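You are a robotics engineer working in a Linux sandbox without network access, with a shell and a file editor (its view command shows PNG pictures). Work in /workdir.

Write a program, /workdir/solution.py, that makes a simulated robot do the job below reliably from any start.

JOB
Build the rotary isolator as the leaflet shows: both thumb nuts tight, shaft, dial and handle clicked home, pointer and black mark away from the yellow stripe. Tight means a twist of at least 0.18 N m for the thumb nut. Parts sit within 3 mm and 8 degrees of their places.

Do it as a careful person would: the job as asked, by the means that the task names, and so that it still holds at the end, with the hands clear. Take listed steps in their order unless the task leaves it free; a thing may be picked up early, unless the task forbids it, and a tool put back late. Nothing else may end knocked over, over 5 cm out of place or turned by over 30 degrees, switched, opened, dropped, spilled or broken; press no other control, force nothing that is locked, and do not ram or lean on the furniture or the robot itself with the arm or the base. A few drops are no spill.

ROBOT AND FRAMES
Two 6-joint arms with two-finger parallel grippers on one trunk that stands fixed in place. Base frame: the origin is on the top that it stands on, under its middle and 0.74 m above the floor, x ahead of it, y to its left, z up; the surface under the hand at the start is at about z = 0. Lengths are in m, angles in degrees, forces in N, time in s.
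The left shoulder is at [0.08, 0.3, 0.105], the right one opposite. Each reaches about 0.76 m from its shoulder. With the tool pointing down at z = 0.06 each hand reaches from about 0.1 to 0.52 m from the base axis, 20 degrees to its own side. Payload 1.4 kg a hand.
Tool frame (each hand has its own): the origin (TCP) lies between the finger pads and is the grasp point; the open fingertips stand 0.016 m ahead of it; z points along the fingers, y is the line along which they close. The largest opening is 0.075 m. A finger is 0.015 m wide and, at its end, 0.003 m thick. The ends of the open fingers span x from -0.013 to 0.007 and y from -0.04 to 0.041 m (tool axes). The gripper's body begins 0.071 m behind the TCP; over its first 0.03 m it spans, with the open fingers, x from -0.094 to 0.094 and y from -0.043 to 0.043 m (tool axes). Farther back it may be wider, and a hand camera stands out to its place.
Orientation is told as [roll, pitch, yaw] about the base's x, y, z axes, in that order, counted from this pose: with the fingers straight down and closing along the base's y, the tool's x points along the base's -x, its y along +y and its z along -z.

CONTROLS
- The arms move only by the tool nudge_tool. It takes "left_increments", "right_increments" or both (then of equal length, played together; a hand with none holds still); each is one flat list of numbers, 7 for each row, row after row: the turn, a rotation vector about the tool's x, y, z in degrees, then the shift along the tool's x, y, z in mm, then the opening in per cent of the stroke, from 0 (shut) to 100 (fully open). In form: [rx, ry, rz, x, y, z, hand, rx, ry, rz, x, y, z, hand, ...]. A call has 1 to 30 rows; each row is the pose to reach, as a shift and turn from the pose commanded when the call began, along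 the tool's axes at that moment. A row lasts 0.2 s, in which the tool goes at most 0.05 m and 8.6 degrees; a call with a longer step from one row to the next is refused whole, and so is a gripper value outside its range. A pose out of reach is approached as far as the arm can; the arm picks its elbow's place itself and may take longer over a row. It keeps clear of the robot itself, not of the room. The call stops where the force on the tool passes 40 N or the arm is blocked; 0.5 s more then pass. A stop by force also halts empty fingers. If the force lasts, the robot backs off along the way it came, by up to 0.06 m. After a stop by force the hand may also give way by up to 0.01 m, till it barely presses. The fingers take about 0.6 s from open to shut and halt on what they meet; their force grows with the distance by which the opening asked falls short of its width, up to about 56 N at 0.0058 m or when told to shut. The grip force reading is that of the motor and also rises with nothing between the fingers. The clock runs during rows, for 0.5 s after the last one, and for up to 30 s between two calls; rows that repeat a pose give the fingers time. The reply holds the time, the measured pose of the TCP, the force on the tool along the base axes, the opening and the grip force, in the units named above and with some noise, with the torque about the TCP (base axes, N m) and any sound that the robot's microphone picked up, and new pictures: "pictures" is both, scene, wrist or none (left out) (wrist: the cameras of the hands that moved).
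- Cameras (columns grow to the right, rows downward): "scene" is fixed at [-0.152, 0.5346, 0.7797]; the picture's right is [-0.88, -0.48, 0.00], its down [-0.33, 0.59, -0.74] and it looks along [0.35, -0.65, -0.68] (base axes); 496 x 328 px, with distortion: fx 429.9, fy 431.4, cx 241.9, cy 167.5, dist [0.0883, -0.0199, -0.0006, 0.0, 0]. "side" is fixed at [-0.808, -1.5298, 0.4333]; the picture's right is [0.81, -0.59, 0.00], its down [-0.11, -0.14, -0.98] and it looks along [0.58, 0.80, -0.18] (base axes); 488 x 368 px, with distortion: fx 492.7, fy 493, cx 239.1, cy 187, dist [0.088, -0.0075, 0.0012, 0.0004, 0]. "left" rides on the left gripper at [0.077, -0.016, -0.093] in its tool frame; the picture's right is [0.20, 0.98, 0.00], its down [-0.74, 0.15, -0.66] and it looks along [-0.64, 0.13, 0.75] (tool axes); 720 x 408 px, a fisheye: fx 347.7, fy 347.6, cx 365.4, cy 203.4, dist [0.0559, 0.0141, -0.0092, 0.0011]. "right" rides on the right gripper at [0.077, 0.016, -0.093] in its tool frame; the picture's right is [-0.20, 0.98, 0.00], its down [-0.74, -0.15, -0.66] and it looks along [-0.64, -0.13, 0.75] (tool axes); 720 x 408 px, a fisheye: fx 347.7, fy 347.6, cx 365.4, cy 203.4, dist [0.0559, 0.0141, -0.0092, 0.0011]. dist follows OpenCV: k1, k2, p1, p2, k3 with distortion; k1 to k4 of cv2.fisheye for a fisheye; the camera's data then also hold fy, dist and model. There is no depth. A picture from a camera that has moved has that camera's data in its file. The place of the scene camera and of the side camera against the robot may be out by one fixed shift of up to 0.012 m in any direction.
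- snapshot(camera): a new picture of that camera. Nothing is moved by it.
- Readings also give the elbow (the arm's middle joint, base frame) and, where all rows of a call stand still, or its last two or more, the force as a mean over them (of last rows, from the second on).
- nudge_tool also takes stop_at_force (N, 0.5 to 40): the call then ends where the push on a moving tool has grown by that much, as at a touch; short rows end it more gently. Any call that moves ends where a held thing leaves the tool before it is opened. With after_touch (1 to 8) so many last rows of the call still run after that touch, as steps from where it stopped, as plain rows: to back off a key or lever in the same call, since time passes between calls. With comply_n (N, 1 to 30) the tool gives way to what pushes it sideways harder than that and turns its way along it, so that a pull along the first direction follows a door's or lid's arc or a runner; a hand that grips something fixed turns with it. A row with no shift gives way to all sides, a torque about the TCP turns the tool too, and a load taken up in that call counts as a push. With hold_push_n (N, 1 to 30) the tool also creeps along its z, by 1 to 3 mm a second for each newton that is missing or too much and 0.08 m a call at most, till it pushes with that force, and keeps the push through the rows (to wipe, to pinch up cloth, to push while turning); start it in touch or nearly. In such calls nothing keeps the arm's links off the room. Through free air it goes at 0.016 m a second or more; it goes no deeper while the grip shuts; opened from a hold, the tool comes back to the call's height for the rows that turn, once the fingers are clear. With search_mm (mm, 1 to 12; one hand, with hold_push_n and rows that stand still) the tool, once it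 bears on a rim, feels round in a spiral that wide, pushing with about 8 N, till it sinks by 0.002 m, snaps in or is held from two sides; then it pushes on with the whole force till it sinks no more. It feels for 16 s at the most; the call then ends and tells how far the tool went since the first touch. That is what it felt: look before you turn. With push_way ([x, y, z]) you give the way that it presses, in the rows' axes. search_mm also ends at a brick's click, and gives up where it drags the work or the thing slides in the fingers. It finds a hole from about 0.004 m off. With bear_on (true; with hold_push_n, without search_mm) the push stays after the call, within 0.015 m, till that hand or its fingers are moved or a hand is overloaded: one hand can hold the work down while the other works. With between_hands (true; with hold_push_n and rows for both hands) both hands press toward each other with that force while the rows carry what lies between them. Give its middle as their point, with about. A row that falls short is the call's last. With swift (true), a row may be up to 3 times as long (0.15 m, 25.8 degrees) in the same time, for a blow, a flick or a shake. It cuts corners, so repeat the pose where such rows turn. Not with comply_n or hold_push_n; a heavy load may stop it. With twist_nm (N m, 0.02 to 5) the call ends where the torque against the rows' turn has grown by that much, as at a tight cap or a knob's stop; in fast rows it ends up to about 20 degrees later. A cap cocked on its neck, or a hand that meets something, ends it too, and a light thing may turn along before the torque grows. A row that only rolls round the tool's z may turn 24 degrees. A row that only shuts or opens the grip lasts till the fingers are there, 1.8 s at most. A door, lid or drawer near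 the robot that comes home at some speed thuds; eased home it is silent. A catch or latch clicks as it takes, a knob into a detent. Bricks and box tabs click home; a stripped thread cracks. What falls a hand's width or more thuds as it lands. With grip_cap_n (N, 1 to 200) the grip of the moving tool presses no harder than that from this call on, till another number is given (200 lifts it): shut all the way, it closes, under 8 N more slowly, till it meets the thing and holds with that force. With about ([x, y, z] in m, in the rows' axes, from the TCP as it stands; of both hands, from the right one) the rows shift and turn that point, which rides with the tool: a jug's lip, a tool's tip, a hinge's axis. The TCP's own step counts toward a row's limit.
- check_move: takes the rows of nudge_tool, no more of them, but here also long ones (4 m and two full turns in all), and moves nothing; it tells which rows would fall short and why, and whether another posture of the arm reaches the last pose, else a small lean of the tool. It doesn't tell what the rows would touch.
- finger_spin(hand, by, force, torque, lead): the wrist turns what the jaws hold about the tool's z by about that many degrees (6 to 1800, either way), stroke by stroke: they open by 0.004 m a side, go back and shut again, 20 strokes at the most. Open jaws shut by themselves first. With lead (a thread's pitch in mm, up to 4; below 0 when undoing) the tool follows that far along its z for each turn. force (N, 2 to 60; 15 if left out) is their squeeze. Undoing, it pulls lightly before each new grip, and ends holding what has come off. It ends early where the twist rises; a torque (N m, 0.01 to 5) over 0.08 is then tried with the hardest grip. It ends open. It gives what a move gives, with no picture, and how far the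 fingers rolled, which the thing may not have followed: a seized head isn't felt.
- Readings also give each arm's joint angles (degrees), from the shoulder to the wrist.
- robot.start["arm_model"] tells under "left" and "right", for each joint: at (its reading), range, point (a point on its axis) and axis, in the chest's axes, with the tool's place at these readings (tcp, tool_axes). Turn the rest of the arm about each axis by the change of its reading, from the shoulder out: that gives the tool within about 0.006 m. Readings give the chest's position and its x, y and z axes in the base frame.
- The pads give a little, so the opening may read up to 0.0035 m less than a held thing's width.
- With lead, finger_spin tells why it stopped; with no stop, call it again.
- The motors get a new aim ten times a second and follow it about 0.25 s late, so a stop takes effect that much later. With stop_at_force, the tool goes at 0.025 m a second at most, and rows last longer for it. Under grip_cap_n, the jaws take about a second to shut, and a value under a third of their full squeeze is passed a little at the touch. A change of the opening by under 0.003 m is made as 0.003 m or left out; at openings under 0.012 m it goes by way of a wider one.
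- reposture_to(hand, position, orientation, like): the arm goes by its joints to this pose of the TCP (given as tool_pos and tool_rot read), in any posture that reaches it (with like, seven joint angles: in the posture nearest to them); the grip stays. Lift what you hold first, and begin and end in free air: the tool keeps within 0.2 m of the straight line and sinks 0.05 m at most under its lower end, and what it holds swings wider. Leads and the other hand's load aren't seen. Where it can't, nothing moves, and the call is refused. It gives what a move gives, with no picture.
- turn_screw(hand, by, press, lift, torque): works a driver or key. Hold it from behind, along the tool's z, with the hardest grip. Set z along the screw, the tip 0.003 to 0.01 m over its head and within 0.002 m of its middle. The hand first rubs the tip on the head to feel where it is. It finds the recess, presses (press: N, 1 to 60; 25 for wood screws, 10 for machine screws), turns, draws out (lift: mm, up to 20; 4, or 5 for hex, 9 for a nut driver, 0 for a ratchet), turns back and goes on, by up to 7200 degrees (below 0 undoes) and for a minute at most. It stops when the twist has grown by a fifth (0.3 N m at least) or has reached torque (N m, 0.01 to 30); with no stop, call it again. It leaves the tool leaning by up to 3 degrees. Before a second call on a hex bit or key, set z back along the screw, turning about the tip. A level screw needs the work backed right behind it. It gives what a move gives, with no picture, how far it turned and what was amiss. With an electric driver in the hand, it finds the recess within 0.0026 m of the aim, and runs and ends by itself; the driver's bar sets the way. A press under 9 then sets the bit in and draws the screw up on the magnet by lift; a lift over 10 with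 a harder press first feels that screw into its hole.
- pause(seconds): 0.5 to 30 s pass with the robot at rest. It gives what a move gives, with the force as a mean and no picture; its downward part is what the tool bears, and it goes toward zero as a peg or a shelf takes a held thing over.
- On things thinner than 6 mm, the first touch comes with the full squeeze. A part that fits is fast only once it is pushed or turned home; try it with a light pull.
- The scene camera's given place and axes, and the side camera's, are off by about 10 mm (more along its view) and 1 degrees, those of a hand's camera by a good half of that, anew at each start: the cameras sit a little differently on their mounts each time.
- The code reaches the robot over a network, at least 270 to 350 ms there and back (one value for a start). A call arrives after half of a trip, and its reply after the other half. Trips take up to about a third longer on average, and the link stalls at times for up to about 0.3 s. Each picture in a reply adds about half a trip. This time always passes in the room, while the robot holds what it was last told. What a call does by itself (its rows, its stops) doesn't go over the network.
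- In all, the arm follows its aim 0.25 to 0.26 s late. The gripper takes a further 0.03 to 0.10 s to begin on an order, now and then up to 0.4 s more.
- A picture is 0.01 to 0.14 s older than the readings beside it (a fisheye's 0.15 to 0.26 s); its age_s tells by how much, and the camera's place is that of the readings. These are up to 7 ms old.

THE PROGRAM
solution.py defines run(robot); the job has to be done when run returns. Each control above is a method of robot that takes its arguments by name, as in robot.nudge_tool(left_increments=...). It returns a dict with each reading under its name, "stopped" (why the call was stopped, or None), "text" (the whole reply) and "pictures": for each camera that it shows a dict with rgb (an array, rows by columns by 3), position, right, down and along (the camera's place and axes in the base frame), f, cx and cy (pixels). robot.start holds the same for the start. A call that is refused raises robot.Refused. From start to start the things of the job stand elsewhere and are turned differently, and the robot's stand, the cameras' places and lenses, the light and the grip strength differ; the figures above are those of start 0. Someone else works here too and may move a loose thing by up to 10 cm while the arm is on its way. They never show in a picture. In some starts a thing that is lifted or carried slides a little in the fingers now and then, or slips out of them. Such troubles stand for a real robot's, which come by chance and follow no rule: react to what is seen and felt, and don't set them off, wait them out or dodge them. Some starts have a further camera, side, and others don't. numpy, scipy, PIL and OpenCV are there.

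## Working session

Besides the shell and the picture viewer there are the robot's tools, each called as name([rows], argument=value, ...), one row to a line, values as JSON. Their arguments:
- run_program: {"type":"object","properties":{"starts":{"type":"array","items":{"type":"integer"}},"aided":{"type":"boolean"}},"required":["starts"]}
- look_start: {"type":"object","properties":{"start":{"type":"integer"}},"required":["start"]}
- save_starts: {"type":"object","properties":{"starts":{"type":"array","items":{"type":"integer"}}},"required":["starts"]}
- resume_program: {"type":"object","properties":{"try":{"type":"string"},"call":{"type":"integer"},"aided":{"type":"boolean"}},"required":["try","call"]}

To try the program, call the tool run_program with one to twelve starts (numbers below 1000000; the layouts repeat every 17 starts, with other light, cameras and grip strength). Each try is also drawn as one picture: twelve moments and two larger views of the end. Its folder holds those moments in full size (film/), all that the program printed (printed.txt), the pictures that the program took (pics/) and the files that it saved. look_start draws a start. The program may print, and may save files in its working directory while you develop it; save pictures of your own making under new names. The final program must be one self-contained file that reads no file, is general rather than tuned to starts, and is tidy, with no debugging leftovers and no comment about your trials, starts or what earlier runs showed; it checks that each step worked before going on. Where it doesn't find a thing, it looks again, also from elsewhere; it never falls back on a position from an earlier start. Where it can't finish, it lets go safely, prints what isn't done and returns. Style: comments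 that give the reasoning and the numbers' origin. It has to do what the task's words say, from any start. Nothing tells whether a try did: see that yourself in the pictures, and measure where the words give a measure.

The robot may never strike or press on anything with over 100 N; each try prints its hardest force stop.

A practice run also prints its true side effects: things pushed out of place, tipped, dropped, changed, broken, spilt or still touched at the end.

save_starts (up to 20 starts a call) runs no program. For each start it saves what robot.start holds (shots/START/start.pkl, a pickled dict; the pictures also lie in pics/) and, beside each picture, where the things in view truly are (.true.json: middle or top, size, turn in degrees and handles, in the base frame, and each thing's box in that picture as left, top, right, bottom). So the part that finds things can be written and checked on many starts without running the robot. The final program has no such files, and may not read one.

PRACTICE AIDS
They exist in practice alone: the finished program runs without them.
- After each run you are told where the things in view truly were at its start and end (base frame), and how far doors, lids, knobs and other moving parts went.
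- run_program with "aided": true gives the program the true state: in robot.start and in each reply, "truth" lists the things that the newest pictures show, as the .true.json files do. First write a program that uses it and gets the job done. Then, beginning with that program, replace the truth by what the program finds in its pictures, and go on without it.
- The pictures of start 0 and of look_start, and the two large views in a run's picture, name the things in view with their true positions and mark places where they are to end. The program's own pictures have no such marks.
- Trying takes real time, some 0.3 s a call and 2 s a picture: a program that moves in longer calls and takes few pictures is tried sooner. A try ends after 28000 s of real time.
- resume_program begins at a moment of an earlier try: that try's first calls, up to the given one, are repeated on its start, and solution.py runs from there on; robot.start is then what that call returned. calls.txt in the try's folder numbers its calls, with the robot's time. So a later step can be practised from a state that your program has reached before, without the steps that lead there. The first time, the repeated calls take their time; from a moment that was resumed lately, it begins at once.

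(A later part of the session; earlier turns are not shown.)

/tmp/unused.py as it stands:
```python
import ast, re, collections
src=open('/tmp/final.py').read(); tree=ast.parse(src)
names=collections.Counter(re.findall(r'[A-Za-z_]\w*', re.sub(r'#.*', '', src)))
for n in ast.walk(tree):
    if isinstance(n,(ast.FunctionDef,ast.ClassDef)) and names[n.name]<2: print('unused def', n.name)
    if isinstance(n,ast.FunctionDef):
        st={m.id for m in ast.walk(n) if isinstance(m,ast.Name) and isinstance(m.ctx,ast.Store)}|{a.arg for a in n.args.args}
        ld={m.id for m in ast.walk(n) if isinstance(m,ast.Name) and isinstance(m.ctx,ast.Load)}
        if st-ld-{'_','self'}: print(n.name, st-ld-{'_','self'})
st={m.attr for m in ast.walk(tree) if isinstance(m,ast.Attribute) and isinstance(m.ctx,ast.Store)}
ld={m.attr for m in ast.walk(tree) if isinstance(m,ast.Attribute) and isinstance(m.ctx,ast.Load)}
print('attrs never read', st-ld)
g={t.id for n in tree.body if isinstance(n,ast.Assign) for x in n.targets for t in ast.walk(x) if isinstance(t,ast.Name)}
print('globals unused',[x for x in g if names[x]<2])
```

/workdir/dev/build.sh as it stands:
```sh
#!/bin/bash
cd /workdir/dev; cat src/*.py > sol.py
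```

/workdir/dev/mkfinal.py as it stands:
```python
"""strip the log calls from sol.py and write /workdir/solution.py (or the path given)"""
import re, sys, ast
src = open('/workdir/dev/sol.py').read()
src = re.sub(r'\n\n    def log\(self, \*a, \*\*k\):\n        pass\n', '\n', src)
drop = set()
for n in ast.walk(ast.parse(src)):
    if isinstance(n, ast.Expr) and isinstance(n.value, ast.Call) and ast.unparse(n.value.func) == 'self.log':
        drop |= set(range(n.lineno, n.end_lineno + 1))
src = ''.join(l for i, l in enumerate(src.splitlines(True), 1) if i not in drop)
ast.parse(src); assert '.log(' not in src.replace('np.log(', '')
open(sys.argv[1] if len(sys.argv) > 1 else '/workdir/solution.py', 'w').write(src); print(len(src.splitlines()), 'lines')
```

```bash
cd /workdir; cp /tmp/cand.py /tmp/final.py; python /tmp/unused.py; sed -n 60,76p dev/src/j_run.py; sed -n 1,60p dev/src/j_run.py; sleep 120; cat /tmp/fk.out
```

```text
edges_seen_from {'eye'}
skin_seen_from {'eye'}
attrs never read set()
globals unused []
            except Exception as trouble:
                print(f"The {arm.side} hand is not put away: {trouble}")


def run(robot):
    job = Job(robot)
    to_do = list(job.steps)
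    try:
        job.persist("survey", job.explore)
        while to_do:
            job.persist(to_do[0].kind, lambda: job.carry_out(to_do[0]))
            to_do.pop(0)
    except Exception as trouble:                # whatever went wrong, the hands still have to let go
        print(f"Stopped, because {trouble}. Not done: {', '.join(step.kind for step in to_do)}.")
    job.wind_up()
    if not to_do:
        print("The isolator is built.")


# --------------------------------------------------------------------------- the run

class Job(Tightener):
    """Takes the leaflet's steps in order and tries a step anew after a mishap."""

    ATTEMPTS = 16

    def retreat(self, arm):
        """Let go of whatever is fixed, and rise straight till the hand and its load are clear.
        A mishap at the loose base may have shifted that."""
        if self.base.pose is not None and norm(arm.tool[:3, 3] - self.base.middle) < 130:
            self.belief.loosen(self.base, "pose", np.diag(spreads((2.5, 2.5, 0), (0, 0, 2)) ** 2))
        if arm.held is None and arm.command == 0:
            arm.play(arm.q[None], still=3, opening=arm.opening + 10)
        if arm.held is not None and arm.opening < arm.width - 3:
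            self.lose(arm.held)
        tools = pose(at=np.outer(np.arange(0, 140, 10), UP)) @ arm.tool
        gaps = self.things_gap(tools, arm.opening, (), arm.held and (arm.held.shape, arm.held.pose))
        for tool in tools[np.argmax(gaps >= min(8, gaps.max())):0:-1]:
            path = arm.line(tool, 6.0)
            if path is not None and self.room_gap(arm, path, arm.opening).min() > -3:
                arm.play(path, still=1)
                break

    def persist(self, name, action):
        """Do something; after a mishap, get clear and try it anew.  A picture that shows too
        little can make a fit break down with a ValueError, which counts as one."""
        for attempt in range(self.ATTEMPTS):
            try:
                self.log("STEP", None, None, name, attempt)
                for arm in self.arms if attempt else []:
                    self.retreat(arm)
                return action()
            except (Trouble, self.robot.Refused, ValueError) as trouble:
                print(f"{name}: {trouble}"[:160])
                self.log("TROUBLE", None, None, str(trouble))
        raise Trouble(f"{self.ATTEMPTS} tries at the {name} failed")

    def carry_out(self, step):
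        """Take a step of the leaflet, or what is left of it.  A nut that has gone 3 mm down its
        thread can't have left its stud, and must not be pulled at."""
        self.take_stock()
        if step.thing is None:
            self.fit(self.fitter, step, self.fetch(step))
        if step.kind != "nut" or step.thing.pose[2, 3] > step.seat[2, 3] - 3:
            self.inspect(self.fitter, step)
        if step.kind == "nut":
            self.tighten(self.fitter, step.thing)

    def wind_up(self):
        """Put down whatever is still held, and take the hands away."""
        for arm in self.arms:
            try:
                self.retreat(arm)
                if arm.held is not None:
                    self.put_aside(arm.held)
                self.rest(arm)
            except Exception as trouble:
```

```bash
for i in $(seq 1 50); do pgrep -f fake.py >/dev/null || break; sleep 6; done; cat /tmp/fk.out
```

```text
158 MB 028_start31 22 25 21 21 25 21 21 37 21 22 24 98 95 22 22 | 499 calls 168 pics 3191 rows 32 s
158 MB 028_start30 22 25 33 21 39 20 22 25 21 33 26 95 94 21 24 | 523 calls 177 pics 3458 rows 43 s
158 MB 028_start32 22 38 20 22 37 20 22 24 21 33 25 99 105 22 23 | 535 calls 182 pics 3432 rows 36 s
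157 MB 028_start33 22 24 20 33 25 22 22 37 20 22 24 98 94 23 21 | 508 calls 173 pics 3261 rows 34 s
173 MB 028_start34 21 38 22 21 24 20 22 25 21 22 24 97 94 22 22 | 496 calls 168 pics 3163 rows 32 s
156 MB 028_start35 22 40 20 32 25 20 21 25 21 21 26 98 96 21 22 | 511 calls 174 pics 3297 rows 39 s
155 MB 028_start36 24 24 20 22 24 43 21 37 21 22 24 96 98 21 22 | 521 calls 178 pics 3362 rows 36 s
162 MB 027_start20 22 26 20 21 37 20 34 24 21 22 37 95 96 22 22 | 521 calls 177 pics 3430 rows 43 s
157 MB 028_start38 22 24 20 21 38 20 33 24 21 22 24 97 94 34 21 | 516 calls 178 pics 3325 rows 35 s
163 MB 028_start39 22 25 20 33 24 21 21 38 20 21 38 100 95 21 24 | 525 calls 178 pics 3392 rows 41 s
169 MB 028_start40 23 25 20 22 24 20 21 38 20 22 25 94 97 34 22 | 508 calls 173 pics 3240 rows 38 s
153 MB 028_start46 22 24 20 22 25 20 21 37 20 21 24 95 97 21 22 | 493 calls 168 pics 3068 rows 35 s
164 MB 027_start24 22 38 20 21 24 20 21 25 21 22 25 99 95 21 21 | 496 calls 168 pics 3142 rows 30 s
163 MB 027_start25 22 24 21 21 24 32 21 38 21 22 25 97 94 22 22 | 508 calls 173 pics 3318 rows 37 s
158 MB 027_start26 23 36 21 33 24 20 21 25 20 21 37 99 94 22 33 | 530 calls 183 pics 3451 rows 52 s
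159 MB 027_start27 22 25 20 23 25 20 22 24 31 22 24 99 96 23 23 | 501 calls 169 pics 3261 rows 34 s
162 MB 027_start28 22 25 21 21 25 20 21 37 21 35 38 100 93 22 21 | 523 calls 178 pics 3309 rows 43 s
```

```bash
cd /workdir; bash dev/build.sh; python dev/mkfinal.py; cp solution.py dev/final_056.py; cp -r dev/src dev/src_056; python -c "import ast;ast.parse(open('solution.py').read())"; grep -nE 'open\(|pickle|truth|import (os|sys)' solution.py
```

```text
2699 lines
```

run_program(starts=[172,173,174,175,176,177,178,179,180,181,183,184])

```text
start 172: the program ran to its end; ended at 1704 s after 789 calls; force stops 0; side effects: none; picture: runs/056_start172/film.png
truly, at the start (base frame, m): contact deck middle [0.221, 0.074, 0.008], turned 133.0 degrees; contact bridge middle [0.216, -0.414, 0.005], turned 161.0 degrees; switch cam middle [0.405, -0.19, 0.006], turned -103.0 degrees; contact deck middle [0.358, -0.005, 0.008], turned -144.0 degrees; contact bridge middle [0.296, -0.477, 0.005], turned -156.0 degrees; switch cam middle [0.106, -0.2, 0.006], turned -140.0 degrees; contact deck middle [0.185, 0.213, 0.008], turned 38.0 degrees; contact bridge middle [0.253, -0.573, 0.005], turned -95.0 degrees; switch cam middle [0.145, -0.35, 0.006], turned -179.0 degrees; end plate middle [0.148, -0.105, 0.007], turned -103.0 degrees; square shaft middle [0.222, -0.043, 0.047], turned -123.0 degrees; thumb nut middle [0.164, -0.564, 0.007], turned 39.0 degrees; thumb nut middle [0.412, -0.257, 0.007], turned 59.0 degrees; dial plate middle [0.291, -0.317, 0.012], turned -157.0 degrees; switch handle middle [0.405, -0.447, 0.015], turned 124.0 degrees; isolator base middle [0.295, -0.15, 0.042], turned -90.0 degrees
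truly, at the end (base frame, m): contact deck middle [0.292, -0.144, 0.024], turned -98.0 degrees; contact bridge middle [0.272, -0.141, 0.025], turned -98.0 degrees; switch cam middle [0.292, -0.144, 0.025], turned -99.0 degrees; contact deck middle [0.292, -0.144, 0.04], turned -98.0 degrees; contact bridge middle [0.272, -0.14, 0.041], turned -98.0 degrees; switch cam middle [0.292, -0.144, 0.041], turned 81.0 degrees; contact deck middle [0.292, -0.144, 0.056], turned -98.0 degrees; contact bridge middle [0.272, -0.141, 0.057], turned -98.0 degrees; switch cam middle [0.292, -0.144, 0.057], turned -99.0 degrees; end plate middle [0.292, -0.144, 0.07], turned -98.0 degrees; square shaft middle [0.292, -0.144, 0.057], turned 81.0 degrees; thumb nut middle [0.287, -0.182, 0.076], turned -71.0 degrees; thumb nut middle [0.298, -0.106, 0.076], turned -154.0 degrees; dial plate middle [0.292, -0.144, 0.083], turned -98.0 degrees; switch handle middle [0.293, -0.144, 0.109], turned -98.0 degrees; isolator base middle [0.292, -0.144, 0.042], turned -98.0 degrees
black deck: the fingers don't get down round the black deck
bridge: the right arm was stopped: stopped in row 9 (right hand): the held thing left the tool; the commanded pose is now the measured one
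grey deck: the left arm was stopped: stopped in row 10 (left hand): the held thing left the tool; the commanded pose is now the measured one
dial: the right arm was stopped: stopped in row 8 (right hand): the held thing left the tool; the commanded pose is now the measured one
The isolator is built.

start 173: the program ran to its end; ended at 1930 s after 904 calls; force stops 0; side effects: none; picture: runs/056_start173/film.png
truly, at the start (base frame, m): contact deck middle [0.252, 0.109, 0.008], turned 168.0 degrees; contact bridge middle [0.267, -0.383, 0.005], turned 16.0 degrees; switch cam middle [0.388, -0.121, 0.006], turned -89.0 degrees; contact deck middle [0.447, 0.103, 0.008], turned 4.0 degrees; contact bridge middle [0.138, -0.369, 0.005], turned -13.0 degrees; switch cam middle [0.241, -0.496, 0.006], turned 90.0 degrees; contact deck middle [0.359, -0.037, 0.008], turned -74.0 degrees; contact bridge middle [0.361, -0.554, 0.005], turned -39.0 degrees; switch cam middle [0.313, -0.554, 0.006], turned -150.0 degrees; end plate middle [0.075, -0.128, 0.007], turned -77.0 degrees; square shaft middle [0.184, -0.198, 0.047], turned -66.0 degrees; thumb nut middle [0.382, -0.278, 0.007], turned -2.0 degrees; thumb nut middle [0.347, -0.636, 0.007], turned 129.0 degrees; dial plate middle [0.185, -0.569, 0.012], turned 7.0 degrees; switch handle middle [0.314, -0.494, 0.015], turned 8.0 degrees; isolator base middle [0.295, -0.2, 0.042], turned -90.0 degrees
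truly, at the end (base frame, m): contact deck middle [0.296, -0.197, 0.024], turned -93.0 degrees; contact bridge middle [0.276, -0.196, 0.041], turned 87.0 degrees; switch cam middle [0.296, -0.198, 0.025], turned 87.0 degrees; contact deck middle [0.296, -0.197, 0.04], turned -93.0 degrees; contact bridge middle [0.276, -0.196, 0.025], turned 87.0 degrees; switch cam middle [0.296, -0.198, 0.041], turned 87.0 degrees; contact deck middle [0.296, -0.198, 0.056], turned -92.0 degrees; contact bridge middle [0.276, -0.197, 0.057], turned -92.0 degrees; switch cam middle [0.296, -0.198, 0.057], turned -92.0 degrees; end plate middle [0.296, -0.198, 0.07], turned -92.0 degrees; square shaft middle [0.296, -0.198, 0.057], turned 87.0 degrees; thumb nut middle [0.297, -0.16, 0.076], turned 38.0 degrees; thumb nut middle [0.294, -0.236, 0.076], turned -58.0 degrees; dial plate middle [0.296, -0.198, 0.083], turned -92.0 degrees; switch handle middle [0.296, -0.198, 0.109], turned -94.0 degrees; isolator base middle [0.296, -0.198, 0.042], turned -92.0 degrees
shaft: the shaft does not click home
shaft: the shaft does not click home
shaft: the shaft does not click home
brown deck: the right arm was stopped: stopped in row 4 (right hand): the held thing left the tool; the commanded pose is now the measured one
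cam: the cam sticks on its way down
cam: the cam sticks on its way down
cam: the cam sticks on its way down
black deck: the left arm was stopped: stopped in row 6 (left hand): the held thing left the tool; the commanded pose is now the measured one
cam: the right arm was stopped: stopped in row 8 (right hand): the held thing left the tool; the commanded pose is now the measured one
end plate: the left arm was stopped: stopped in row 13 (left hand): the held thing left the tool; the commanded pose is now the measured one
end plate: the right arm was stopped: stopped in row 21 (right hand): the held thing left the tool; the commanded pose is now the measured one
The isolator is built.

start 174: the program ran to its end; ended at 1477 s after 705 calls; force stops 0; side effects: none; picture: runs/056_start174/film.png
truly, at the start (base frame, m): contact deck middle [0.149, -0.038, 0.008], turned -141.0 degrees; contact bridge middle [0.121, -0.393, 0.005], turned -1.0 degrees; switch cam middle [0.43, -0.431, 0.006], turned -167.0 degrees; contact deck middle [0.344, 0.195, 0.008], turned -132.0 degrees; contact bridge middle [0.242, -0.48, 0.005], turned 31.0 degrees; switch cam middle [0.28, -0.589, 0.006], turned 100.0 degrees; contact deck middle [0.131, 0.085, 0.008], turned -8.0 degrees; contact bridge middle [0.424, -0.125, 0.005], turned 38.0 degrees; switch cam middle [0.145, -0.171, 0.006], turned 62.0 degrees; end plate middle [0.313, 0.072, 0.007], turned 85.0 degrees; square shaft middle [0.33, -0.025, 0.047], turned -71.0 degrees; thumb nut middle [0.413, -0.288, 0.007], turned 68.0 degrees; thumb nut middle [0.229, -0.365, 0.007], turned 178.0 degrees; dial plate middle [0.157, -0.291, 0.012], turned -117.0 degrees; switch handle middle [0.354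, -0.474, 0.015], turned -157.0 degrees; leaflet middle [0.578, -0.18, 0.133], turned -90.0 degrees
truly, at the end (base frame, m): contact deck middle [0.296, -0.149, 0.024], turned -93.0 degrees; contact bridge middle [0.275, -0.147, 0.041], turned -92.0 degrees; switch cam middle [0.296, -0.148, 0.041], turned -93.0 degrees; contact deck middle [0.296, -0.148, 0.04], turned -92.0 degrees; contact bridge middle [0.275, -0.147, 0.057], turned 87.0 degrees; switch cam middle [0.296, -0.148, 0.057], turned -93.0 degrees; contact deck middle [0.296, -0.149, 0.056], turned -93.0 degrees; contact bridge middle [0.276, -0.147, 0.025], turned 87.0 degrees; switch cam middle [0.296, -0.148, 0.025], turned -93.0 degrees; end plate middle [0.296, -0.148, 0.07], turned 88.0 degrees; square shaft middle [0.296, -0.148, 0.057], turned -93.0 degrees; thumb nut middle [0.298, -0.11, 0.076], turned -155.0 degrees; thumb nut middle [0.294, -0.186, 0.076], turned -53.0 degrees; dial plate middle [0.296, -0.148, 0.083], turned -92.0 degrees; switch handle middle [0.296, -0.148, 0.109], turned -92.0 degrees; leaflet middle [0.578, -0.18, 0.133], turned -90.0 degrees
brown deck: the right arm was stopped: stopped in row 5 (right hand): the held thing left the tool; the commanded pose is now the measured one
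cam: the cam can't be made out in the fingers
bridge: the bridge is no longer where it was seen
The isolator is built.

start 175: the program ran to its end; ended at 1714 s after 789 calls; force stops 0; side effects: none; picture: runs/056_start175/film.png
truly, at the start (base frame, m): contact deck middle [0.15, -0.089, 0.008], turned 151.0 degrees; contact bridge middle [0.143, -0.006, 0.005], turned 143.0 degrees; switch cam middle [0.351, -0.289, 0.006], turned 178.0 degrees; contact deck middle [0.374, 0.076, 0.008], turned -75.0 degrees; contact bridge middle [0.235, -0.436, 0.005], turned 67.0 degrees; switch cam middle [0.27, -0.337, 0.006], turned -112.0 degrees; contact deck middle [0.401, 0.294, 0.008], turned 133.0 degrees; contact bridge middle [0.17, -0.299, 0.005], turned 45.0 degrees; switch cam middle [0.436, -0.185, 0.006], turned -119.0 degrees; end plate middle [0.27, 0.194, 0.007], turned 173.0 degrees; square shaft middle [0.332, -0.01, 0.047], turned -62.0 degrees; thumb nut middle [0.408, -0.399, 0.007], turned -84.0 degrees; thumb nut middle [0.39, -0.493, 0.007], turned 71.0 degrees; dial plate middle [0.276, -0.274, 0.012], turned -104.0 degrees; switch handle middle [0.205, -0.531, 0.015], turned 13.0 degrees; isolator base middle [0.295, -0.15, 0.042], turned -90.0 degrees
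truly, at the end (base frame, m): contact deck middle [0.299, -0.147, 0.024], turned -94.0 degrees; contact bridge middle [0.279, -0.146, 0.025], turned 86.0 degrees; switch cam middle [0.3, -0.146, 0.025], turned -94.0 degrees; contact deck middle [0.3, -0.146, 0.04], turned -94.0 degrees; contact bridge middle [0.279, -0.145, 0.057], turned 86.0 degrees; switch cam middle [0.3, -0.146, 0.057], turned -94.0 degrees; contact deck middle [0.3, -0.147, 0.056], turned -94.0 degrees; contact bridge middle [0.279, -0.144, 0.041], turned 86.0 degrees; switch cam middle [0.3, -0.146, 0.041], turned -94.0 degrees; end plate middle [0.3, -0.147, 0.07], turned 86.0 degrees; square shaft middle [0.3, -0.146, 0.057], turned -94.0 degrees; thumb nut middle [0.303, -0.108, 0.076], turned 62.0 degrees; thumb nut middle [0.298, -0.184, 0.076], turned 24.0 degrees; dial plate middle [0.3, -0.146, 0.083], turned -93.0 degrees; switch handle middle [0.301, -0.146, 0.109], turned -93.0 degrees; isolator base middle [0.3, -0.146, 0.042], turned -94.0 degrees
brown deck: the brown deck is no longer where it was seen
end plate: the left arm was stopped: stopped in row 9 (left hand): the held thing left the tool; the commanded pose is now the measured one
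nut: the nut is no longer where it was seen
nut: the nut sticks on its way down
nut: the nut does not go on
The isolator is built.

start 176: the program ran to its end; ended at 1583 s after 706 calls; force stops 0; side effects: none; picture: runs/056_start176/film.png
truly, at the start (base frame, m): contact deck middle [0.17, -0.049, 0.008], turned 17.0 degrees; contact bridge middle [0.359, -0.495, 0.005], turned -152.0 degrees; switch cam middle [0.327, -0.345, 0.006], turned 53.0 degrees; contact deck middle [0.325, 0.041, 0.008], turned 4.0 degrees; contact bridge middle [0.249, -0.406, 0.005], turned -77.0 degrees; switch cam middle [0.377, -0.307, 0.006], turned -57.0 degrees; contact deck middle [0.288, 0.223, 0.008], turned 46.0 degrees; contact bridge middle [0.394, -0.261, 0.005], turned 150.0 degrees; switch cam middle [0.193, -0.348, 0.006], turned -136.0 degrees; end plate middle [0.157, 0.103, 0.007], turned -162.0 degrees; square shaft middle [0.306, -0.038, 0.047], turned -123.0 degrees; thumb nut middle [0.165, -0.42, 0.007], turned 23.0 degrees; thumb nut middle [0.384, -0.194, 0.007], turned -82.0 degrees; dial plate middle [0.148, -0.207, 0.012], turned 132.0 degrees; switch handle middle [0.14, -0.494, 0.015], turned -40.0 degrees; leaflet middle [0.567, -0.254, 0.133], turned -86.0 degrees
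truly, at the end (base frame, m): contact deck middle [0.275, -0.206, 0.024], turned -89.0 degrees; contact bridge middle [0.254, -0.206, 0.057], turned -89.0 degrees; switch cam middle [0.275, -0.206, 0.041], turned 91.0 degrees; contact deck middle [0.275, -0.206, 0.04], turned -89.0 degrees; contact bridge middle [0.255, -0.206, 0.041], turned -89.0 degrees; switch cam middle [0.275, -0.206, 0.025], turned -88.0 degrees; contact deck middle [0.274, -0.206, 0.056], turned -89.0 degrees; contact bridge middle [0.255, -0.206, 0.025], turned 91.0 degrees; switch cam middle [0.275, -0.206, 0.057], turned -89.0 degrees; end plate middle [0.275, -0.206, 0.07], turned -89.0 degrees; square shaft middle [0.275, -0.206, 0.057], turned -89.0 degrees; thumb nut middle [0.274, -0.168, 0.076], turned 59.0 degrees; thumb nut middle [0.276, -0.244, 0.076], turned 64.0 degrees; dial plate middle [0.275, -0.206, 0.083], turned -89.0 degrees; switch handle middle [0.276, -0.206, 0.109], turned -88.0 degrees; leaflet middle [0.567, -0.254, 0.133], turned -86.0 degrees
grey deck: the right arm was stopped: stopped in row 7 (right hand): the held thing left the tool; the commanded pose is now the measured one
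nut: the nut is no longer where it was seen
The isolator is built.

start 177: the program ran to its end; ended at 1641 s after 816 calls; force stops 0; side effects: none; picture: runs/056_start177/film.png
truly, at the start (base frame, m): contact deck middle [0.527, 0.104, 0.008], turned 105.0 degrees; contact bridge middle [0.211, -0.32, 0.005], turned -127.0 degrees; switch cam middle [0.188, 0.0, 0.006], turned 91.0 degrees; contact deck middle [0.388, 0.139, 0.008], turned -75.0 degrees; contact bridge middle [0.286, -0.261, 0.005], turned 107.0 degrees; switch cam middle [0.34, -0.566, 0.006], turned -112.0 degrees; contact deck middle [0.232, 0.194, 0.008], turned -117.0 degrees; contact bridge middle [0.148, -0.492, 0.005], turned 71.0 degrees; switch cam middle [0.2, -0.178, 0.006], turned -55.0 degrees; end plate middle [0.387, 0.017, 0.007], turned -49.0 degrees; square shaft middle [0.243, -0.041, 0.047], turned -63.0 degrees; thumb nut middle [0.342, -0.494, 0.007], turned -170.0 degrees; thumb nut middle [0.357, -0.403, 0.007], turned 139.0 degrees; dial plate middle [0.165, -0.082, 0.012], turned -125.0 degrees; switch handle middle [0.226, -0.42, 0.015], turned -74.0 degrees; leaflet middle [0.585, -0.227, 0.133], turned -99.0 degrees
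truly, at the end (base frame, m): contact deck middle [0.298, -0.149, 0.024], turned -92.0 degrees; contact bridge middle [0.277, -0.148, 0.041], turned -92.0 degrees; switch cam middle [0.298, -0.149, 0.041], turned 88.0 degrees; contact deck middle [0.297, -0.149, 0.04], turned -92.0 degrees; contact bridge middle [0.278, -0.148, 0.025], turned -92.0 degrees; switch cam middle [0.298, -0.149, 0.057], turned -92.0 degrees; contact deck middle [0.298, -0.149, 0.056], turned -92.0 degrees; contact bridge middle [0.277, -0.148, 0.057], turned 88.0 degrees; switch cam middle [0.298, -0.149, 0.025], turned -92.0 degrees; end plate middle [0.298, -0.15, 0.07], turned 88.0 degrees; square shaft middle [0.298, -0.149, 0.057], turned 88.0 degrees; thumb nut middle [0.297, -0.187, 0.076], turned 149.0 degrees; thumb nut middle [0.299, -0.111, 0.076], turned -58.0 degrees; dial plate middle [0.298, -0.149, 0.083], turned -92.0 degrees; switch handle middle [0.298, -0.149, 0.109], turned -92.0 degrees; leaflet middle [0.585, -0.227, 0.133], turned -99.0 degrees
shaft: the right arm was stopped: stopped in row 6 (right hand): the held thing left the tool; the commanded pose is now the measured one
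brown deck: the fingers don't get down round the brown deck
brown deck: the fingers don't get down round the brown deck
bridge: the right arm finds no free way
bridge: the right arm finds no free way
bridge: the right arm finds no free way
The isolator is built.

start 178: the program ran to its end; ended at 1571 s after 704 calls; force stops 0; side effects: none; picture: runs/056_start178/film.png
truly, at the start (base frame, m): contact deck middle [0.175, 0.112, 0.008], turned -40.0 degrees; contact bridge middle [0.136, -0.456, 0.005], turned 64.0 degrees; switch cam middle [0.232, -0.48, 0.006], turned -7.0 degrees; contact deck middle [0.344, 0.061, 0.008], turned -32.0 degrees; contact bridge middle [0.413, -0.357, 0.005], turned 131.0 degrees; switch cam middle [0.202, -0.202, 0.006], turned -48.0 degrees; contact deck middle [0.309, 0.207, 0.008], turned 92.0 degrees; contact bridge middle [0.233, -0.28, 0.005], turned 18.0 degrees; switch cam middle [0.142, -0.214, 0.006], turned 173.0 degrees; end plate middle [0.12, -0.035, 0.007], turned -138.0 degrees; square shaft middle [0.249, 0.002, 0.047], turned -93.0 degrees; thumb nut middle [0.223, -0.531, 0.007], turned 78.0 degrees; thumb nut middle [0.411, -0.121, 0.007], turned 45.0 degrees; dial plate middle [0.263, -0.343, 0.012], turned 84.0 degrees; switch handle middle [0.395, -0.432, 0.015], turned 86.0 degrees; isolator base middle [0.295, -0.15, 0.042], turned -90.0 degrees
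truly, at the end (base frame, m): contact deck middle [0.295, -0.149, 0.024], turned -91.0 degrees; contact bridge middle [0.274, -0.149, 0.057], turned 89.0 degrees; switch cam middle [0.294, -0.149, 0.057], turned 88.0 degrees; contact deck middle [0.294, -0.15, 0.04], turned -91.0 degrees; contact bridge middle [0.273, -0.149, 0.041], turned 89.0 degrees; switch cam middle [0.294, -0.15, 0.025], turned 88.0 degrees; contact deck middle [0.294, -0.15, 0.056], turned -91.0 degrees; contact bridge middle [0.274, -0.149, 0.025], turned 89.0 degrees; switch cam middle [0.294, -0.149, 0.041], turned -92.0 degrees; end plate middle [0.294, -0.15, 0.07], turned -91.0 degrees; square shaft middle [0.294, -0.149, 0.057], turned -92.0 degrees; thumb nut middle [0.293, -0.187, 0.076], turned -34.0 degrees; thumb nut middle [0.295, -0.111, 0.076], turned -7.0 degrees; dial plate middle [0.294, -0.149, 0.083], turned -91.0 degrees; switch handle middle [0.295, -0.15, 0.109], turned -91.0 degrees; isolator base middle [0.294, -0.149, 0.042], turned -91.0 degrees
black deck: the fingers don't get down round the black deck
black deck: the right arm was stopped: stopped in row 5 (right hand): the held thing left the tool; the commanded pose is now the measured one
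end plate: the right arm was stopped: stopped in row 6 (right hand): the held thing left the tool; the commanded pose is now the measured one
The isolator is built.

start 179: the program ran to its end; ended at 1618 s after 757 calls; force stops 0; side effects: none; picture: runs/056_start179/film.png
truly, at the start (base frame, m): contact deck middle [0.378, -0.006, 0.008], turned 10.0 degrees; contact bridge middle [0.399, -0.145, 0.005], turned 129.0 degrees; switch cam middle [0.411, -0.376, 0.006], turned 174.0 degrees; contact deck middle [0.17, -0.11, 0.008], turned -134.0 degrees; contact bridge middle [0.399, -0.309, 0.005], turned 66.0 degrees; switch cam middle [0.263, -0.406, 0.006], turned -73.0 degrees; contact deck middle [0.143, 0.059, 0.008], turned 89.0 degrees; contact bridge middle [0.242, -0.355, 0.005], turned -106.0 degrees; switch cam middle [0.349, -0.441, 0.006], turned -99.0 degrees; end plate middle [0.302, 0.209, 0.007], turned 140.0 degrees; square shaft middle [0.277, -0.025, 0.047], turned -114.0 degrees; thumb nut middle [0.335, -0.332, 0.007], turned -24.0 degrees; thumb nut middle [0.306, -0.554, 0.007], turned -122.0 degrees; dial plate middle [0.186, -0.422, 0.012], turned 101.0 degrees; switch handle middle [0.151, -0.281, 0.015], turned -119.0 degrees; isolator base middle [0.295, -0.15, 0.042], turned -90.0 degrees
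truly, at the end (base frame, m): contact deck middle [0.296, -0.147, 0.024], turned -93.0 degrees; contact bridge middle [0.276, -0.146, 0.025], turned -93.0 degrees; switch cam middle [0.296, -0.147, 0.025], turned -93.0 degrees; contact deck middle [0.296, -0.148, 0.04], turned -93.0 degrees; contact bridge middle [0.275, -0.147, 0.041], turned 87.0 degrees; switch cam middle [0.295, -0.147, 0.041], turned -92.0 degrees; contact deck middle [0.295, -0.147, 0.056], turned -93.0 degrees; contact bridge middle [0.275, -0.146, 0.057], turned -93.0 degrees; switch cam middle [0.295, -0.148, 0.057], turned -93.0 degrees; end plate middle [0.296, -0.148, 0.07], turned -93.0 degrees; square shaft middle [0.295, -0.148, 0.057], turned 87.0 degrees; thumb nut middle [0.297, -0.11, 0.076], turned 129.0 degrees; thumb nut middle [0.294, -0.186, 0.076], turned 123.0 degrees; dial plate middle [0.295, -0.148, 0.083], turned -92.0 degrees; switch handle middle [0.296, -0.148, 0.109], turned -93.0 degrees; isolator base middle [0.295, -0.148, 0.042], turned -93.0 degrees
brown deck: the fingers don't get down round the brown deck
bridge: the fingers don't get down round the bridge
nut: the nut does not go on
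The isolator is built.

start 180: the program ran to its end; ended at 1553 s after 711 calls; force stops 0; side effects: none; picture: runs/056_start180/film.png
truly, at the start (base frame, m): contact deck middle [0.042, 0.156, 0.008], turned 161.0 degrees; contact bridge middle [0.211, -0.403, 0.005], turned 53.0 degrees; switch cam middle [0.184, 0.013, 0.006], turned 94.0 degrees; contact deck middle [0.103, -0.097, 0.008], turned -4.0 degrees; contact bridge middle [0.025, -0.501, 0.005], turned -116.0 degrees; switch cam middle [0.397, -0.194, 0.006], turned 88.0 degrees; contact deck middle [0.317, 0.008, 0.008], turned -52.0 degrees; contact bridge middle [0.327, -0.442, 0.005], turned 144.0 degrees; switch cam middle [0.209, -0.342, 0.006], turned 98.0 degrees; end plate middle [0.373, 0.123, 0.007], turned -157.0 degrees; square shaft middle [0.326, -0.118, 0.047], turned -77.0 degrees; thumb nut middle [0.144, -0.229, 0.007], turned -54.0 degrees; thumb nut middle [0.319, -0.328, 0.007], turned 153.0 degrees; dial plate middle [0.236, -0.273, 0.012], turned 74.0 degrees; switch handle middle [0.13, -0.375, 0.015], turned 80.0 degrees; leaflet middle [0.532, -0.154, 0.133], turned -93.0 degrees
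truly, at the end (base frame, m): contact deck middle [0.247, -0.149, 0.024], turned -92.0 degrees; contact bridge middle [0.226, -0.148, 0.025], turned -93.0 degrees; switch cam middle [0.247, -0.148, 0.041], turned 88.0 degrees; contact deck middle [0.246, -0.149, 0.04], turned -92.0 degrees; contact bridge middle [0.226, -0.148, 0.057], turned -92.0 degrees; switch cam middle [0.247, -0.148, 0.025], turned 88.0 degrees; contact deck middle [0.246, -0.149, 0.056], turned -92.0 degrees; contact bridge middle [0.226, -0.148, 0.041], turned -92.0 degrees; switch cam middle [0.247, -0.148, 0.057], turned -92.0 degrees; end plate middle [0.247, -0.149, 0.07], turned -92.0 degrees; square shaft middle [0.247, -0.148, 0.057], turned -92.0 degrees; thumb nut middle [0.248, -0.11, 0.076], turned 82.0 degrees; thumb nut middle [0.245, -0.186, 0.076], turned -102.0 degrees; dial plate middle [0.247, -0.148, 0.083], turned -92.0 degrees; switch handle middle [0.247, -0.148, 0.109], turned -91.0 degrees; leaflet middle [0.532, -0.154, 0.133], turned -93.0 degrees
handle: the handle sticks on its way down
The isolator is built.

start 181: the program ran to its end; ended at 1715 s after 810 calls; force stops 1, the hardest at 49 N; side effects: none; picture: runs/056_start181/film.png
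truly, at the start (base frame, m): contact deck middle [0.159, -0.047, 0.008], turned 29.0 degrees; contact bridge middle [0.349, -0.307, 0.005], turned 81.0 degrees; switch cam middle [0.136, -0.505, 0.006], turned -77.0 degrees; contact deck middle [0.113, 0.09, 0.008], turned 167.0 degrees; contact bridge middle [0.073, -0.171, 0.005], turned -80.0 degrees; switch cam middle [0.395, -0.145, 0.006], turned -80.0 degrees; contact deck middle [0.261, 0.245, 0.008], turned 37.0 degrees; contact bridge middle [0.397, -0.227, 0.005], turned -76.0 degrees; switch cam middle [0.316, -0.02, 0.006], turned 118.0 degrees; end plate middle [0.391, 0.148, 0.007], turned -13.0 degrees; square shaft middle [0.362, -0.046, 0.047], turned -104.0 degrees; thumb nut middle [0.328, -0.509, 0.007], turned 3.0 degrees; thumb nut middle [0.385, -0.316, 0.007], turned 180.0 degrees; dial plate middle [0.182, -0.353, 0.012], turned -8.0 degrees; switch handle middle [0.256, -0.346, 0.015], turned -140.0 degrees; leaflet middle [0.561, -0.16, 0.133], turned -90.0 degrees
truly, at the end (base frame, m): contact deck middle [0.296, -0.146, 0.024], turned -94.0 degrees; contact bridge middle [0.276, -0.144, 0.041], turned 86.0 degrees; switch cam middle [0.296, -0.146, 0.057], turned 86.0 degrees; contact deck middle [0.296, -0.146, 0.04], turned -94.0 degrees; contact bridge middle [0.276, -0.145, 0.057], turned 86.0 degrees; switch cam middle [0.296, -0.147, 0.041], turned -94.0 degrees; contact deck middle [0.296, -0.146, 0.056], turned -94.0 degrees; contact bridge middle [0.276, -0.144, 0.025], turned -94.0 degrees; switch cam middle [0.296, -0.146, 0.025], turned 86.0 degrees; end plate middle [0.296, -0.146, 0.07], turned 86.0 degrees; square shaft middle [0.296, -0.146, 0.057], turned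 -94.0 degrees; thumb nut middle [0.293, -0.184, 0.076], turned -126.0 degrees; thumb nut middle [0.298, -0.108, 0.076], turned -42.0 degrees; dial plate middle [0.296, -0.146, 0.083], turned -93.0 degrees; switch handle middle [0.296, -0.146, 0.109], turned -93.0 degrees; leaflet middle [0.561, -0.16, 0.133], turned -90.0 degrees
cam: the cam is no longer where it was seen
bridge: the bridge can't be taken from this side
bridge: the bridge can't be taken from this side
bridge: the right arm was stopped: stopped in row 18 (right hand): the force on the tool passed its limit at 49 N (the readings are from after the stop) (hand o
bridge: the bridge can't be taken from this side
bridge: the bridge can't be taken from this side
nut: the nut is no longer where it was seen
The isolator is built.

start 183: the program ran to its end; ended at 1676 s after 793 calls; force stops 0; side effects: none; picture: runs/056_start183/film.png
truly, at the start (base frame, m): contact deck middle [0.344, -0.036, 0.008], turned 107.0 degrees; contact bridge middle [0.258, -0.41, 0.005], turned -18.0 degrees; switch cam middle [0.27, -0.486, 0.006], turned 150.0 degrees; contact deck middle [0.422, 0.131, 0.008], turned 97.0 degrees; contact bridge middle [0.134, -0.344, 0.005], turned -58.0 degrees; switch cam middle [0.181, -0.273, 0.006], turned -82.0 degrees; contact deck middle [0.258, 0.111, 0.008], turned -34.0 degrees; contact bridge middle [0.264, -0.311, 0.005], turned -115.0 degrees; switch cam middle [0.249, -0.363, 0.006], turned -82.0 degrees; end plate middle [0.135, -0.179, 0.007], turned -75.0 degrees; square shaft middle [0.276, -0.088, 0.047], turned -83.0 degrees; thumb nut middle [0.319, -0.604, 0.007], turned 18.0 degrees; thumb nut middle [0.306, -0.34, 0.007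], turned -89.0 degrees; dial plate middle [0.412, -0.147, 0.012], turned -94.0 degrees; switch handle middle [0.157, -0.538, 0.015], turned 40.0 degrees; isolator base middle [0.295, -0.2, 0.042], turned -90.0 degrees
truly, at the end (base frame, m): contact deck middle [0.299, -0.2, 0.024], turned -93.0 degrees; contact bridge middle [0.278, -0.198, 0.041], turned 87.0 degrees; switch cam middle [0.298, -0.2, 0.057], turned -93.0 degrees; contact deck middle [0.298, -0.2, 0.04], turned -93.0 degrees; contact bridge middle [0.278, -0.198, 0.057], turned 87.0 degrees; switch cam middle [0.298, -0.2, 0.025], turned 87.0 degrees; contact deck middle [0.298, -0.2, 0.056], turned -93.0 degrees; contact bridge middle [0.278, -0.199, 0.025], turned -93.0 degrees; switch cam middle [0.298, -0.2, 0.041], turned -93.0 degrees; end plate middle [0.298, -0.201, 0.07], turned 88.0 degrees; square shaft middle [0.298, -0.2, 0.057], turned -93.0 degrees; thumb nut middle [0.297, -0.238, 0.076], turned -131.0 degrees; thumb nut middle [0.3, -0.162, 0.076], turned 55.0 degrees; dial plate middle [0.298, -0.2, 0.083], turned -92.0 degrees; switch handle middle [0.299, -0.2, 0.109], turned -92.0 degrees; isolator base middle [0.298, -0.2, 0.042], turned -92.0 degrees
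bridge: the right arm was stopped: stopped in row 6 (right hand): the held thing left the tool; the commanded pose is now the measured one
grey deck: the right arm was stopped: stopped in row 6 (right hand): the held thing left the tool; the commanded pose is now the measured one
nut: the nut is no longer where it was seen
The isolator is built.

start 184: the program ran to its end; ended at 1802 s after 874 calls; force stops 0; side effects: none; picture: runs/056_start184/film.png
truly, at the start (base frame, m): contact deck middle [0.122, 0.148, 0.008], turned -103.0 degrees; contact bridge middle [0.3, -0.46, 0.005], turned -68.0 degrees; switch cam middle [0.169, -0.543, 0.006], turned -92.0 degrees; contact deck middle [0.264, 0.05, 0.008], turned 44.0 degrees; contact bridge middle [0.184, -0.181, 0.005], turned 85.0 degrees; contact deck middle [0.418, 0.167, 0.008], turned 17.0 degrees; contact bridge middle [0.337, -0.548, 0.005], turned 0.0 degrees; switch cam middle [0.111, -0.432, 0.006], turned -8.0 degrees; end plate middle [0.41, -0.111, 0.007], turned -104.0 degrees; square shaft middle [0.202, -0.059, 0.047], turned -79.0 degrees; thumb nut middle [0.35, -0.399, 0.007], turned 68.0 degrees; thumb nut middle [0.281, -0.602, 0.007], turned -55.0 degrees; dial plate middle [0.304, -0.285, 0.012], turned 91.0 degrees; switch handle middle [0.408, -0.221, 0.015], turned 121.0 degrees; isolator base middle [0.295, -0.15, 0.042], turned -90.0 degrees; leaflet middle [0.59, -0.135, 0.133], turned -82.0 degrees
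truly, at the end (base frame, m): contact deck middle [0.298, -0.15, 0.024], turned -92.0 degrees; contact bridge middle [0.277, -0.149, 0.041], turned -92.0 degrees; switch cam middle [0.298, -0.15, 0.057], turned -91.0 degrees; contact deck middle [0.298, -0.149, 0.04], turned -91.0 degrees; contact bridge middle [0.278, -0.149, 0.025], turned 88.0 degrees; contact deck middle [0.298, -0.149, 0.056], turned -91.0 degrees; contact bridge middle [0.277, -0.148, 0.057], turned 88.0 degrees; switch cam middle [0.298, -0.15, 0.041], turned 88.0 degrees; end plate middle [0.297, -0.149, 0.07], turned -91.0 degrees; square shaft middle [0.298, -0.15, 0.057], turned 89.0 degrees; thumb nut middle [0.299, -0.112, 0.076], turned -126.0 degrees; thumb nut middle [0.297, -0.188, 0.076], turned 111.0 degrees; dial plate middle [0.298, -0.15, 0.083], turned -91.0 degrees; switch handle middle [0.298, -0.15, 0.109], turned -91.0 degrees; isolator base middle [0.298, -0.15, 0.042], turned -92.0 degrees; leaflet middle [0.59, -0.135, 0.133], turned -82.0 degrees
shaft: the shaft does not click home
shaft: the shaft does not click home
shaft: the shaft does not click home
shaft: the right arm is at the end of its reach
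black deck: the fingers don't get down round the black deck
black deck: the fingers don't get down round the black deck
cam: the right arm was stopped: stopped in row 9 (right hand): the held thing left the tool; the commanded pose is now the measured one
bridge: the bridge is no longer where it was seen
nut: the fingers don't get down round the nut
nut: the fingers don't get down round the nut
The isolator is built.
```

```bash
cd /workdir; cmp solution.py dev/final_056.py && echo same; ls runs/056_start184 runs/056_start184/film; cat runs/056_start181/printed.txt; head -5 runs/056_start184/calls.txt | cut -c1-250; cat dev/mont.py | head -30
```

```text
same
runs/056_start184:
calls.txt
film
film.png
pics
printed.txt
solution.py

runs/056_start184/film:
00_0s.png
01_53s.png
02_117s.png
03_168s.png
04_265s.png
05_417s.png
06_637s.png
07_828s.png
08_1022s.png
09_1195s.png
10_1474s.png
11_1802s.png
cam: the cam is no longer where it was seen
bridge: the bridge can't be taken from this side
bridge: the bridge can't be taken from this side
bridge: the right arm was stopped: stopped in row 18 (right hand): the force on the tool passed its limit at 49 N (the readings are from after the stop) (hand o
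bridge: the bridge can't be taken from this side
bridge: the bridge can't be taken from this side
nut: the nut is no longer where it was seen
The isolator is built.
1 1.4 s check_move
2 6.8 s nudge_tool
3 11.5 s check_move
4 15.5 s nudge_tool
5 18.2 s check_move
import pickle, sys, cv2, numpy as np
def pics(run, tag=None):
    L = pickle.load(open(f'/workdir/runs/{run}/log.pkl','rb'))
    return [(i, l, c, p) for i, l in enumerate(L) for c, p in (l.get('pictures') or {}).items() if tag is None or l['tag'] in tag]
def grid(ims, cols, out='/workdir/v/a.png'):
    h = max(i.shape[0] for i in ims); w = max(i.shape[1] for i in ims)
    ims = [np.pad(i, ((0,h-i.shape[0]),(0,w-i.shape[1]),(0,0))) for i in ims]
    while len(ims) % cols: ims.append(np.zeros_like(ims[0]))
    cv2.imwrite(out, np.vstack([np.hstack(ims[r:r+cols]) for r in range(0, len(ims), cols)])[..., ::-1])
if __name__ == '__main__':
    P = pics(sys.argv[1], sys.argv[2].split(','))
    grid([p['rgb'][::-1, ::-1] for _, _, _, p in P], 2)
```

View /workdir/runs/056_start184/film.png

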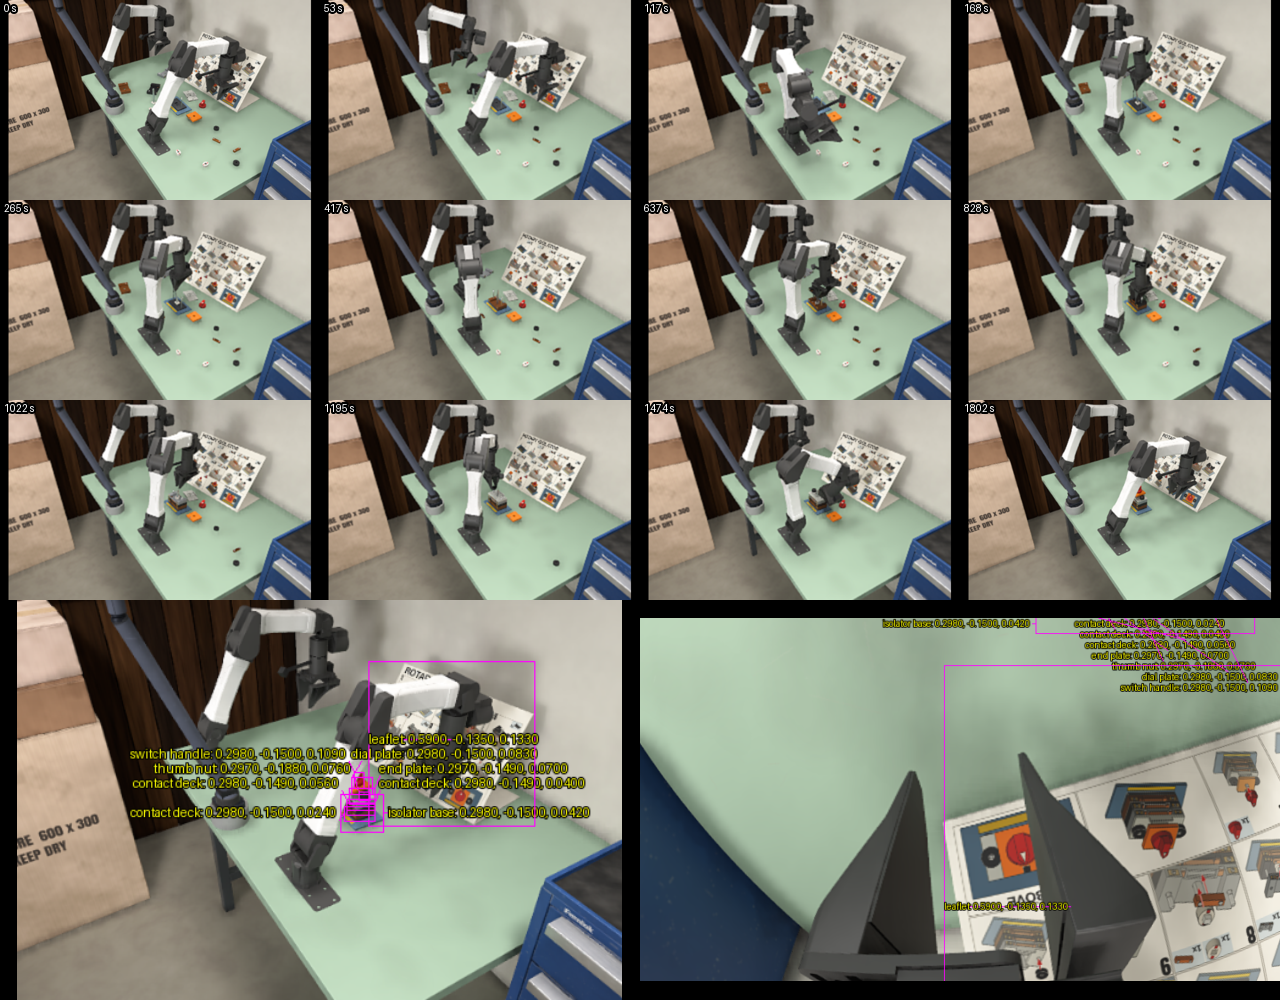

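```bash
cd /workdir; ls runs/056_start184/pics | sed -n '1,6p;$p'; ls runs/056_start184/pics | wc -l; ls runs/056_start184/pics | tail -12; grep -c . runs/056_start184/calls.txt; grep -n 'finger_spin\|pause' runs/056_start184/calls.txt | head; f=$(ls runs/056_start184/pics/*.json 2>/dev/null | tail -1); [ -n "$f" ] && cat $f | cut -c1-500; sed -n '/def tighten/,$p' dev/src/i_nuts.py | cut -c1-140; sed -n '/def press_home/,/def /p;/def fit(/,/def inspect/p' dev/src/h_job.py | head -110
```

```text
000_left.json
000_left.png
000_right.json
000_right.png
000_scene.json
000_scene.png
936_right.png
436
911_right.json
911_right.png
916_right.json
916_right.png
919_right.json
919_right.png
923_right.json
923_right.png
934_right.json
934_right.png
936_right.json
936_right.png
874
{"position": [0.2803, -0.2266, 0.2254], "right": [-0.981, 0.1935, -0.0148], "down": [0.1255, 0.6904, 0.7124], "along": [0.1481, 0.697, -0.7016], "f": 347.7, "cx": 365.4, "cy": 203.4, "fy": 347.6, "dist": [0.0559, 0.0141, -0.0092, 0.0011], "model": "fisheye", "age_s": 0.242}
    def tighten(self, arm, nut):
        """Run a nut down, swiftly but for its last turn, and then twist it tight slowly."""
        first, last = self.free_stroke(arm, nut)
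        self.log("free", None, None, first / DEG, (first - last) / DEG)
        self.come_round(arm, nut, first)
        self.base_stood = self.base.world if self.base_stood is None else self.base_stood
        snug = False
        for _ in range(int(1.5 * THREAD_START / PITCH * 2 * np.pi / (first - last)) + 3):
            near = nut.pose[2, 3] < PLATE_TOP + 1.2 * PITCH
            if not snug:
                snug = self.stroke(arm, nut, first, last, (10 if near else 21) * DEG, 3, SNUG_NM)
            elif self.stroke(arm, nut, first, max(last, first - 60 * DEG), 2.5 * DEG, 5, TIGHT_NM):
                break
            else:
                snug = False
            self.swing_back(arm, nut, first)
        else:
            raise Trouble("the nut does not get tight")
        self.step(arm, arm.q[None], still=2, opening=SPIN_OPENING)
        self.belief.loosen(nut, "pose", np.diag(spreads((0, 0, 1), 0) ** 2))
        self.slide(arm, shift(z=30) @ arm.tool, look=True)
        self.log("tight", None, None, nut in self.fits, nut.pose[:3, 3])
        if nut.pose[2, 3] > PLATE_TOP + 2.5:
            raise Trouble("the nut is tight before it is down")
        self.put(nut, self.base, shift(*nut.pose[:2, 3], PLATE_TOP, yaw_of(nut.pose)), 0.2, (0.3, 0.3, 5))
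    def press_home(self, arm):
        """Press harder and harder till the part snaps in, which takes 13 to 23 N.  The arm gives
        about 1 mm for 3 N, and more where it is stretched out; only then is it aimed past 15 mm."""
        start = arm.tool
        for depth in (4, 7, 9, 11, 13, 15, 17, 19, 21):
            ran = arm.play(arm.solve(shift(z=-depth) @ start, arm.q)[0][None], still=1, pressing=True)
            self.log("press", None, None, depth, arm.tool[:3, 3] - start[:3, 3], arm.force, arm.reply["text"])
            if "snap" in arm.heard or not ran or arm.force[2] > (32 if depth < 15 else 21):
                break
        arm.play(arm.q[None], still=1)
        if "snap" not in arm.heard:
            raise Trouble(f"the {arm.held.kind} does not click home")

    def fit(self, arm, step, seat):
    def fit(self, arm, step, seat):
        thing = arm.held
        self.bring_over(arm, step, seat)
        arm.heard = ""
        if step.kind == "bridge":
            self.slot_in(arm, seat)
        else:
            self.lower(arm, step, seat)
        if step.kind in SNAP_PARTS:
            self.press_home(arm)
        # A part that is down but seems to be beside its seat has taken the loose base along.
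        aside = max(norm(self.offset(thing, seat)[:2]) - 1, 0)
        self.belief.loosen(self.base, "pose", np.diag(spreads((aside, aside, 0), (0, 0, 0.6 * aside)) ** 2))
        clear = self.over(arm, seat, self.rise_over(step))
        step.thing = thing
        self.let_go(arm, 22 * UP, self.base, seat, (0.6, 0.6, 1.0), (1, 1, 2))
        self.slide(arm, clear, step=12.0)

    def in_seat(self, thing):
        off = self.offset(thing, thing.left_at)
        if thing.kind == "nut":                 # it may have turned and gone on down
            off[2:] = max(off[2], 0), 0, 0, 0
        return norm(off[:3]) < 2.8 and norm(off[3:]) < 7 * DEG

    def inspect(self, arm, step):
```

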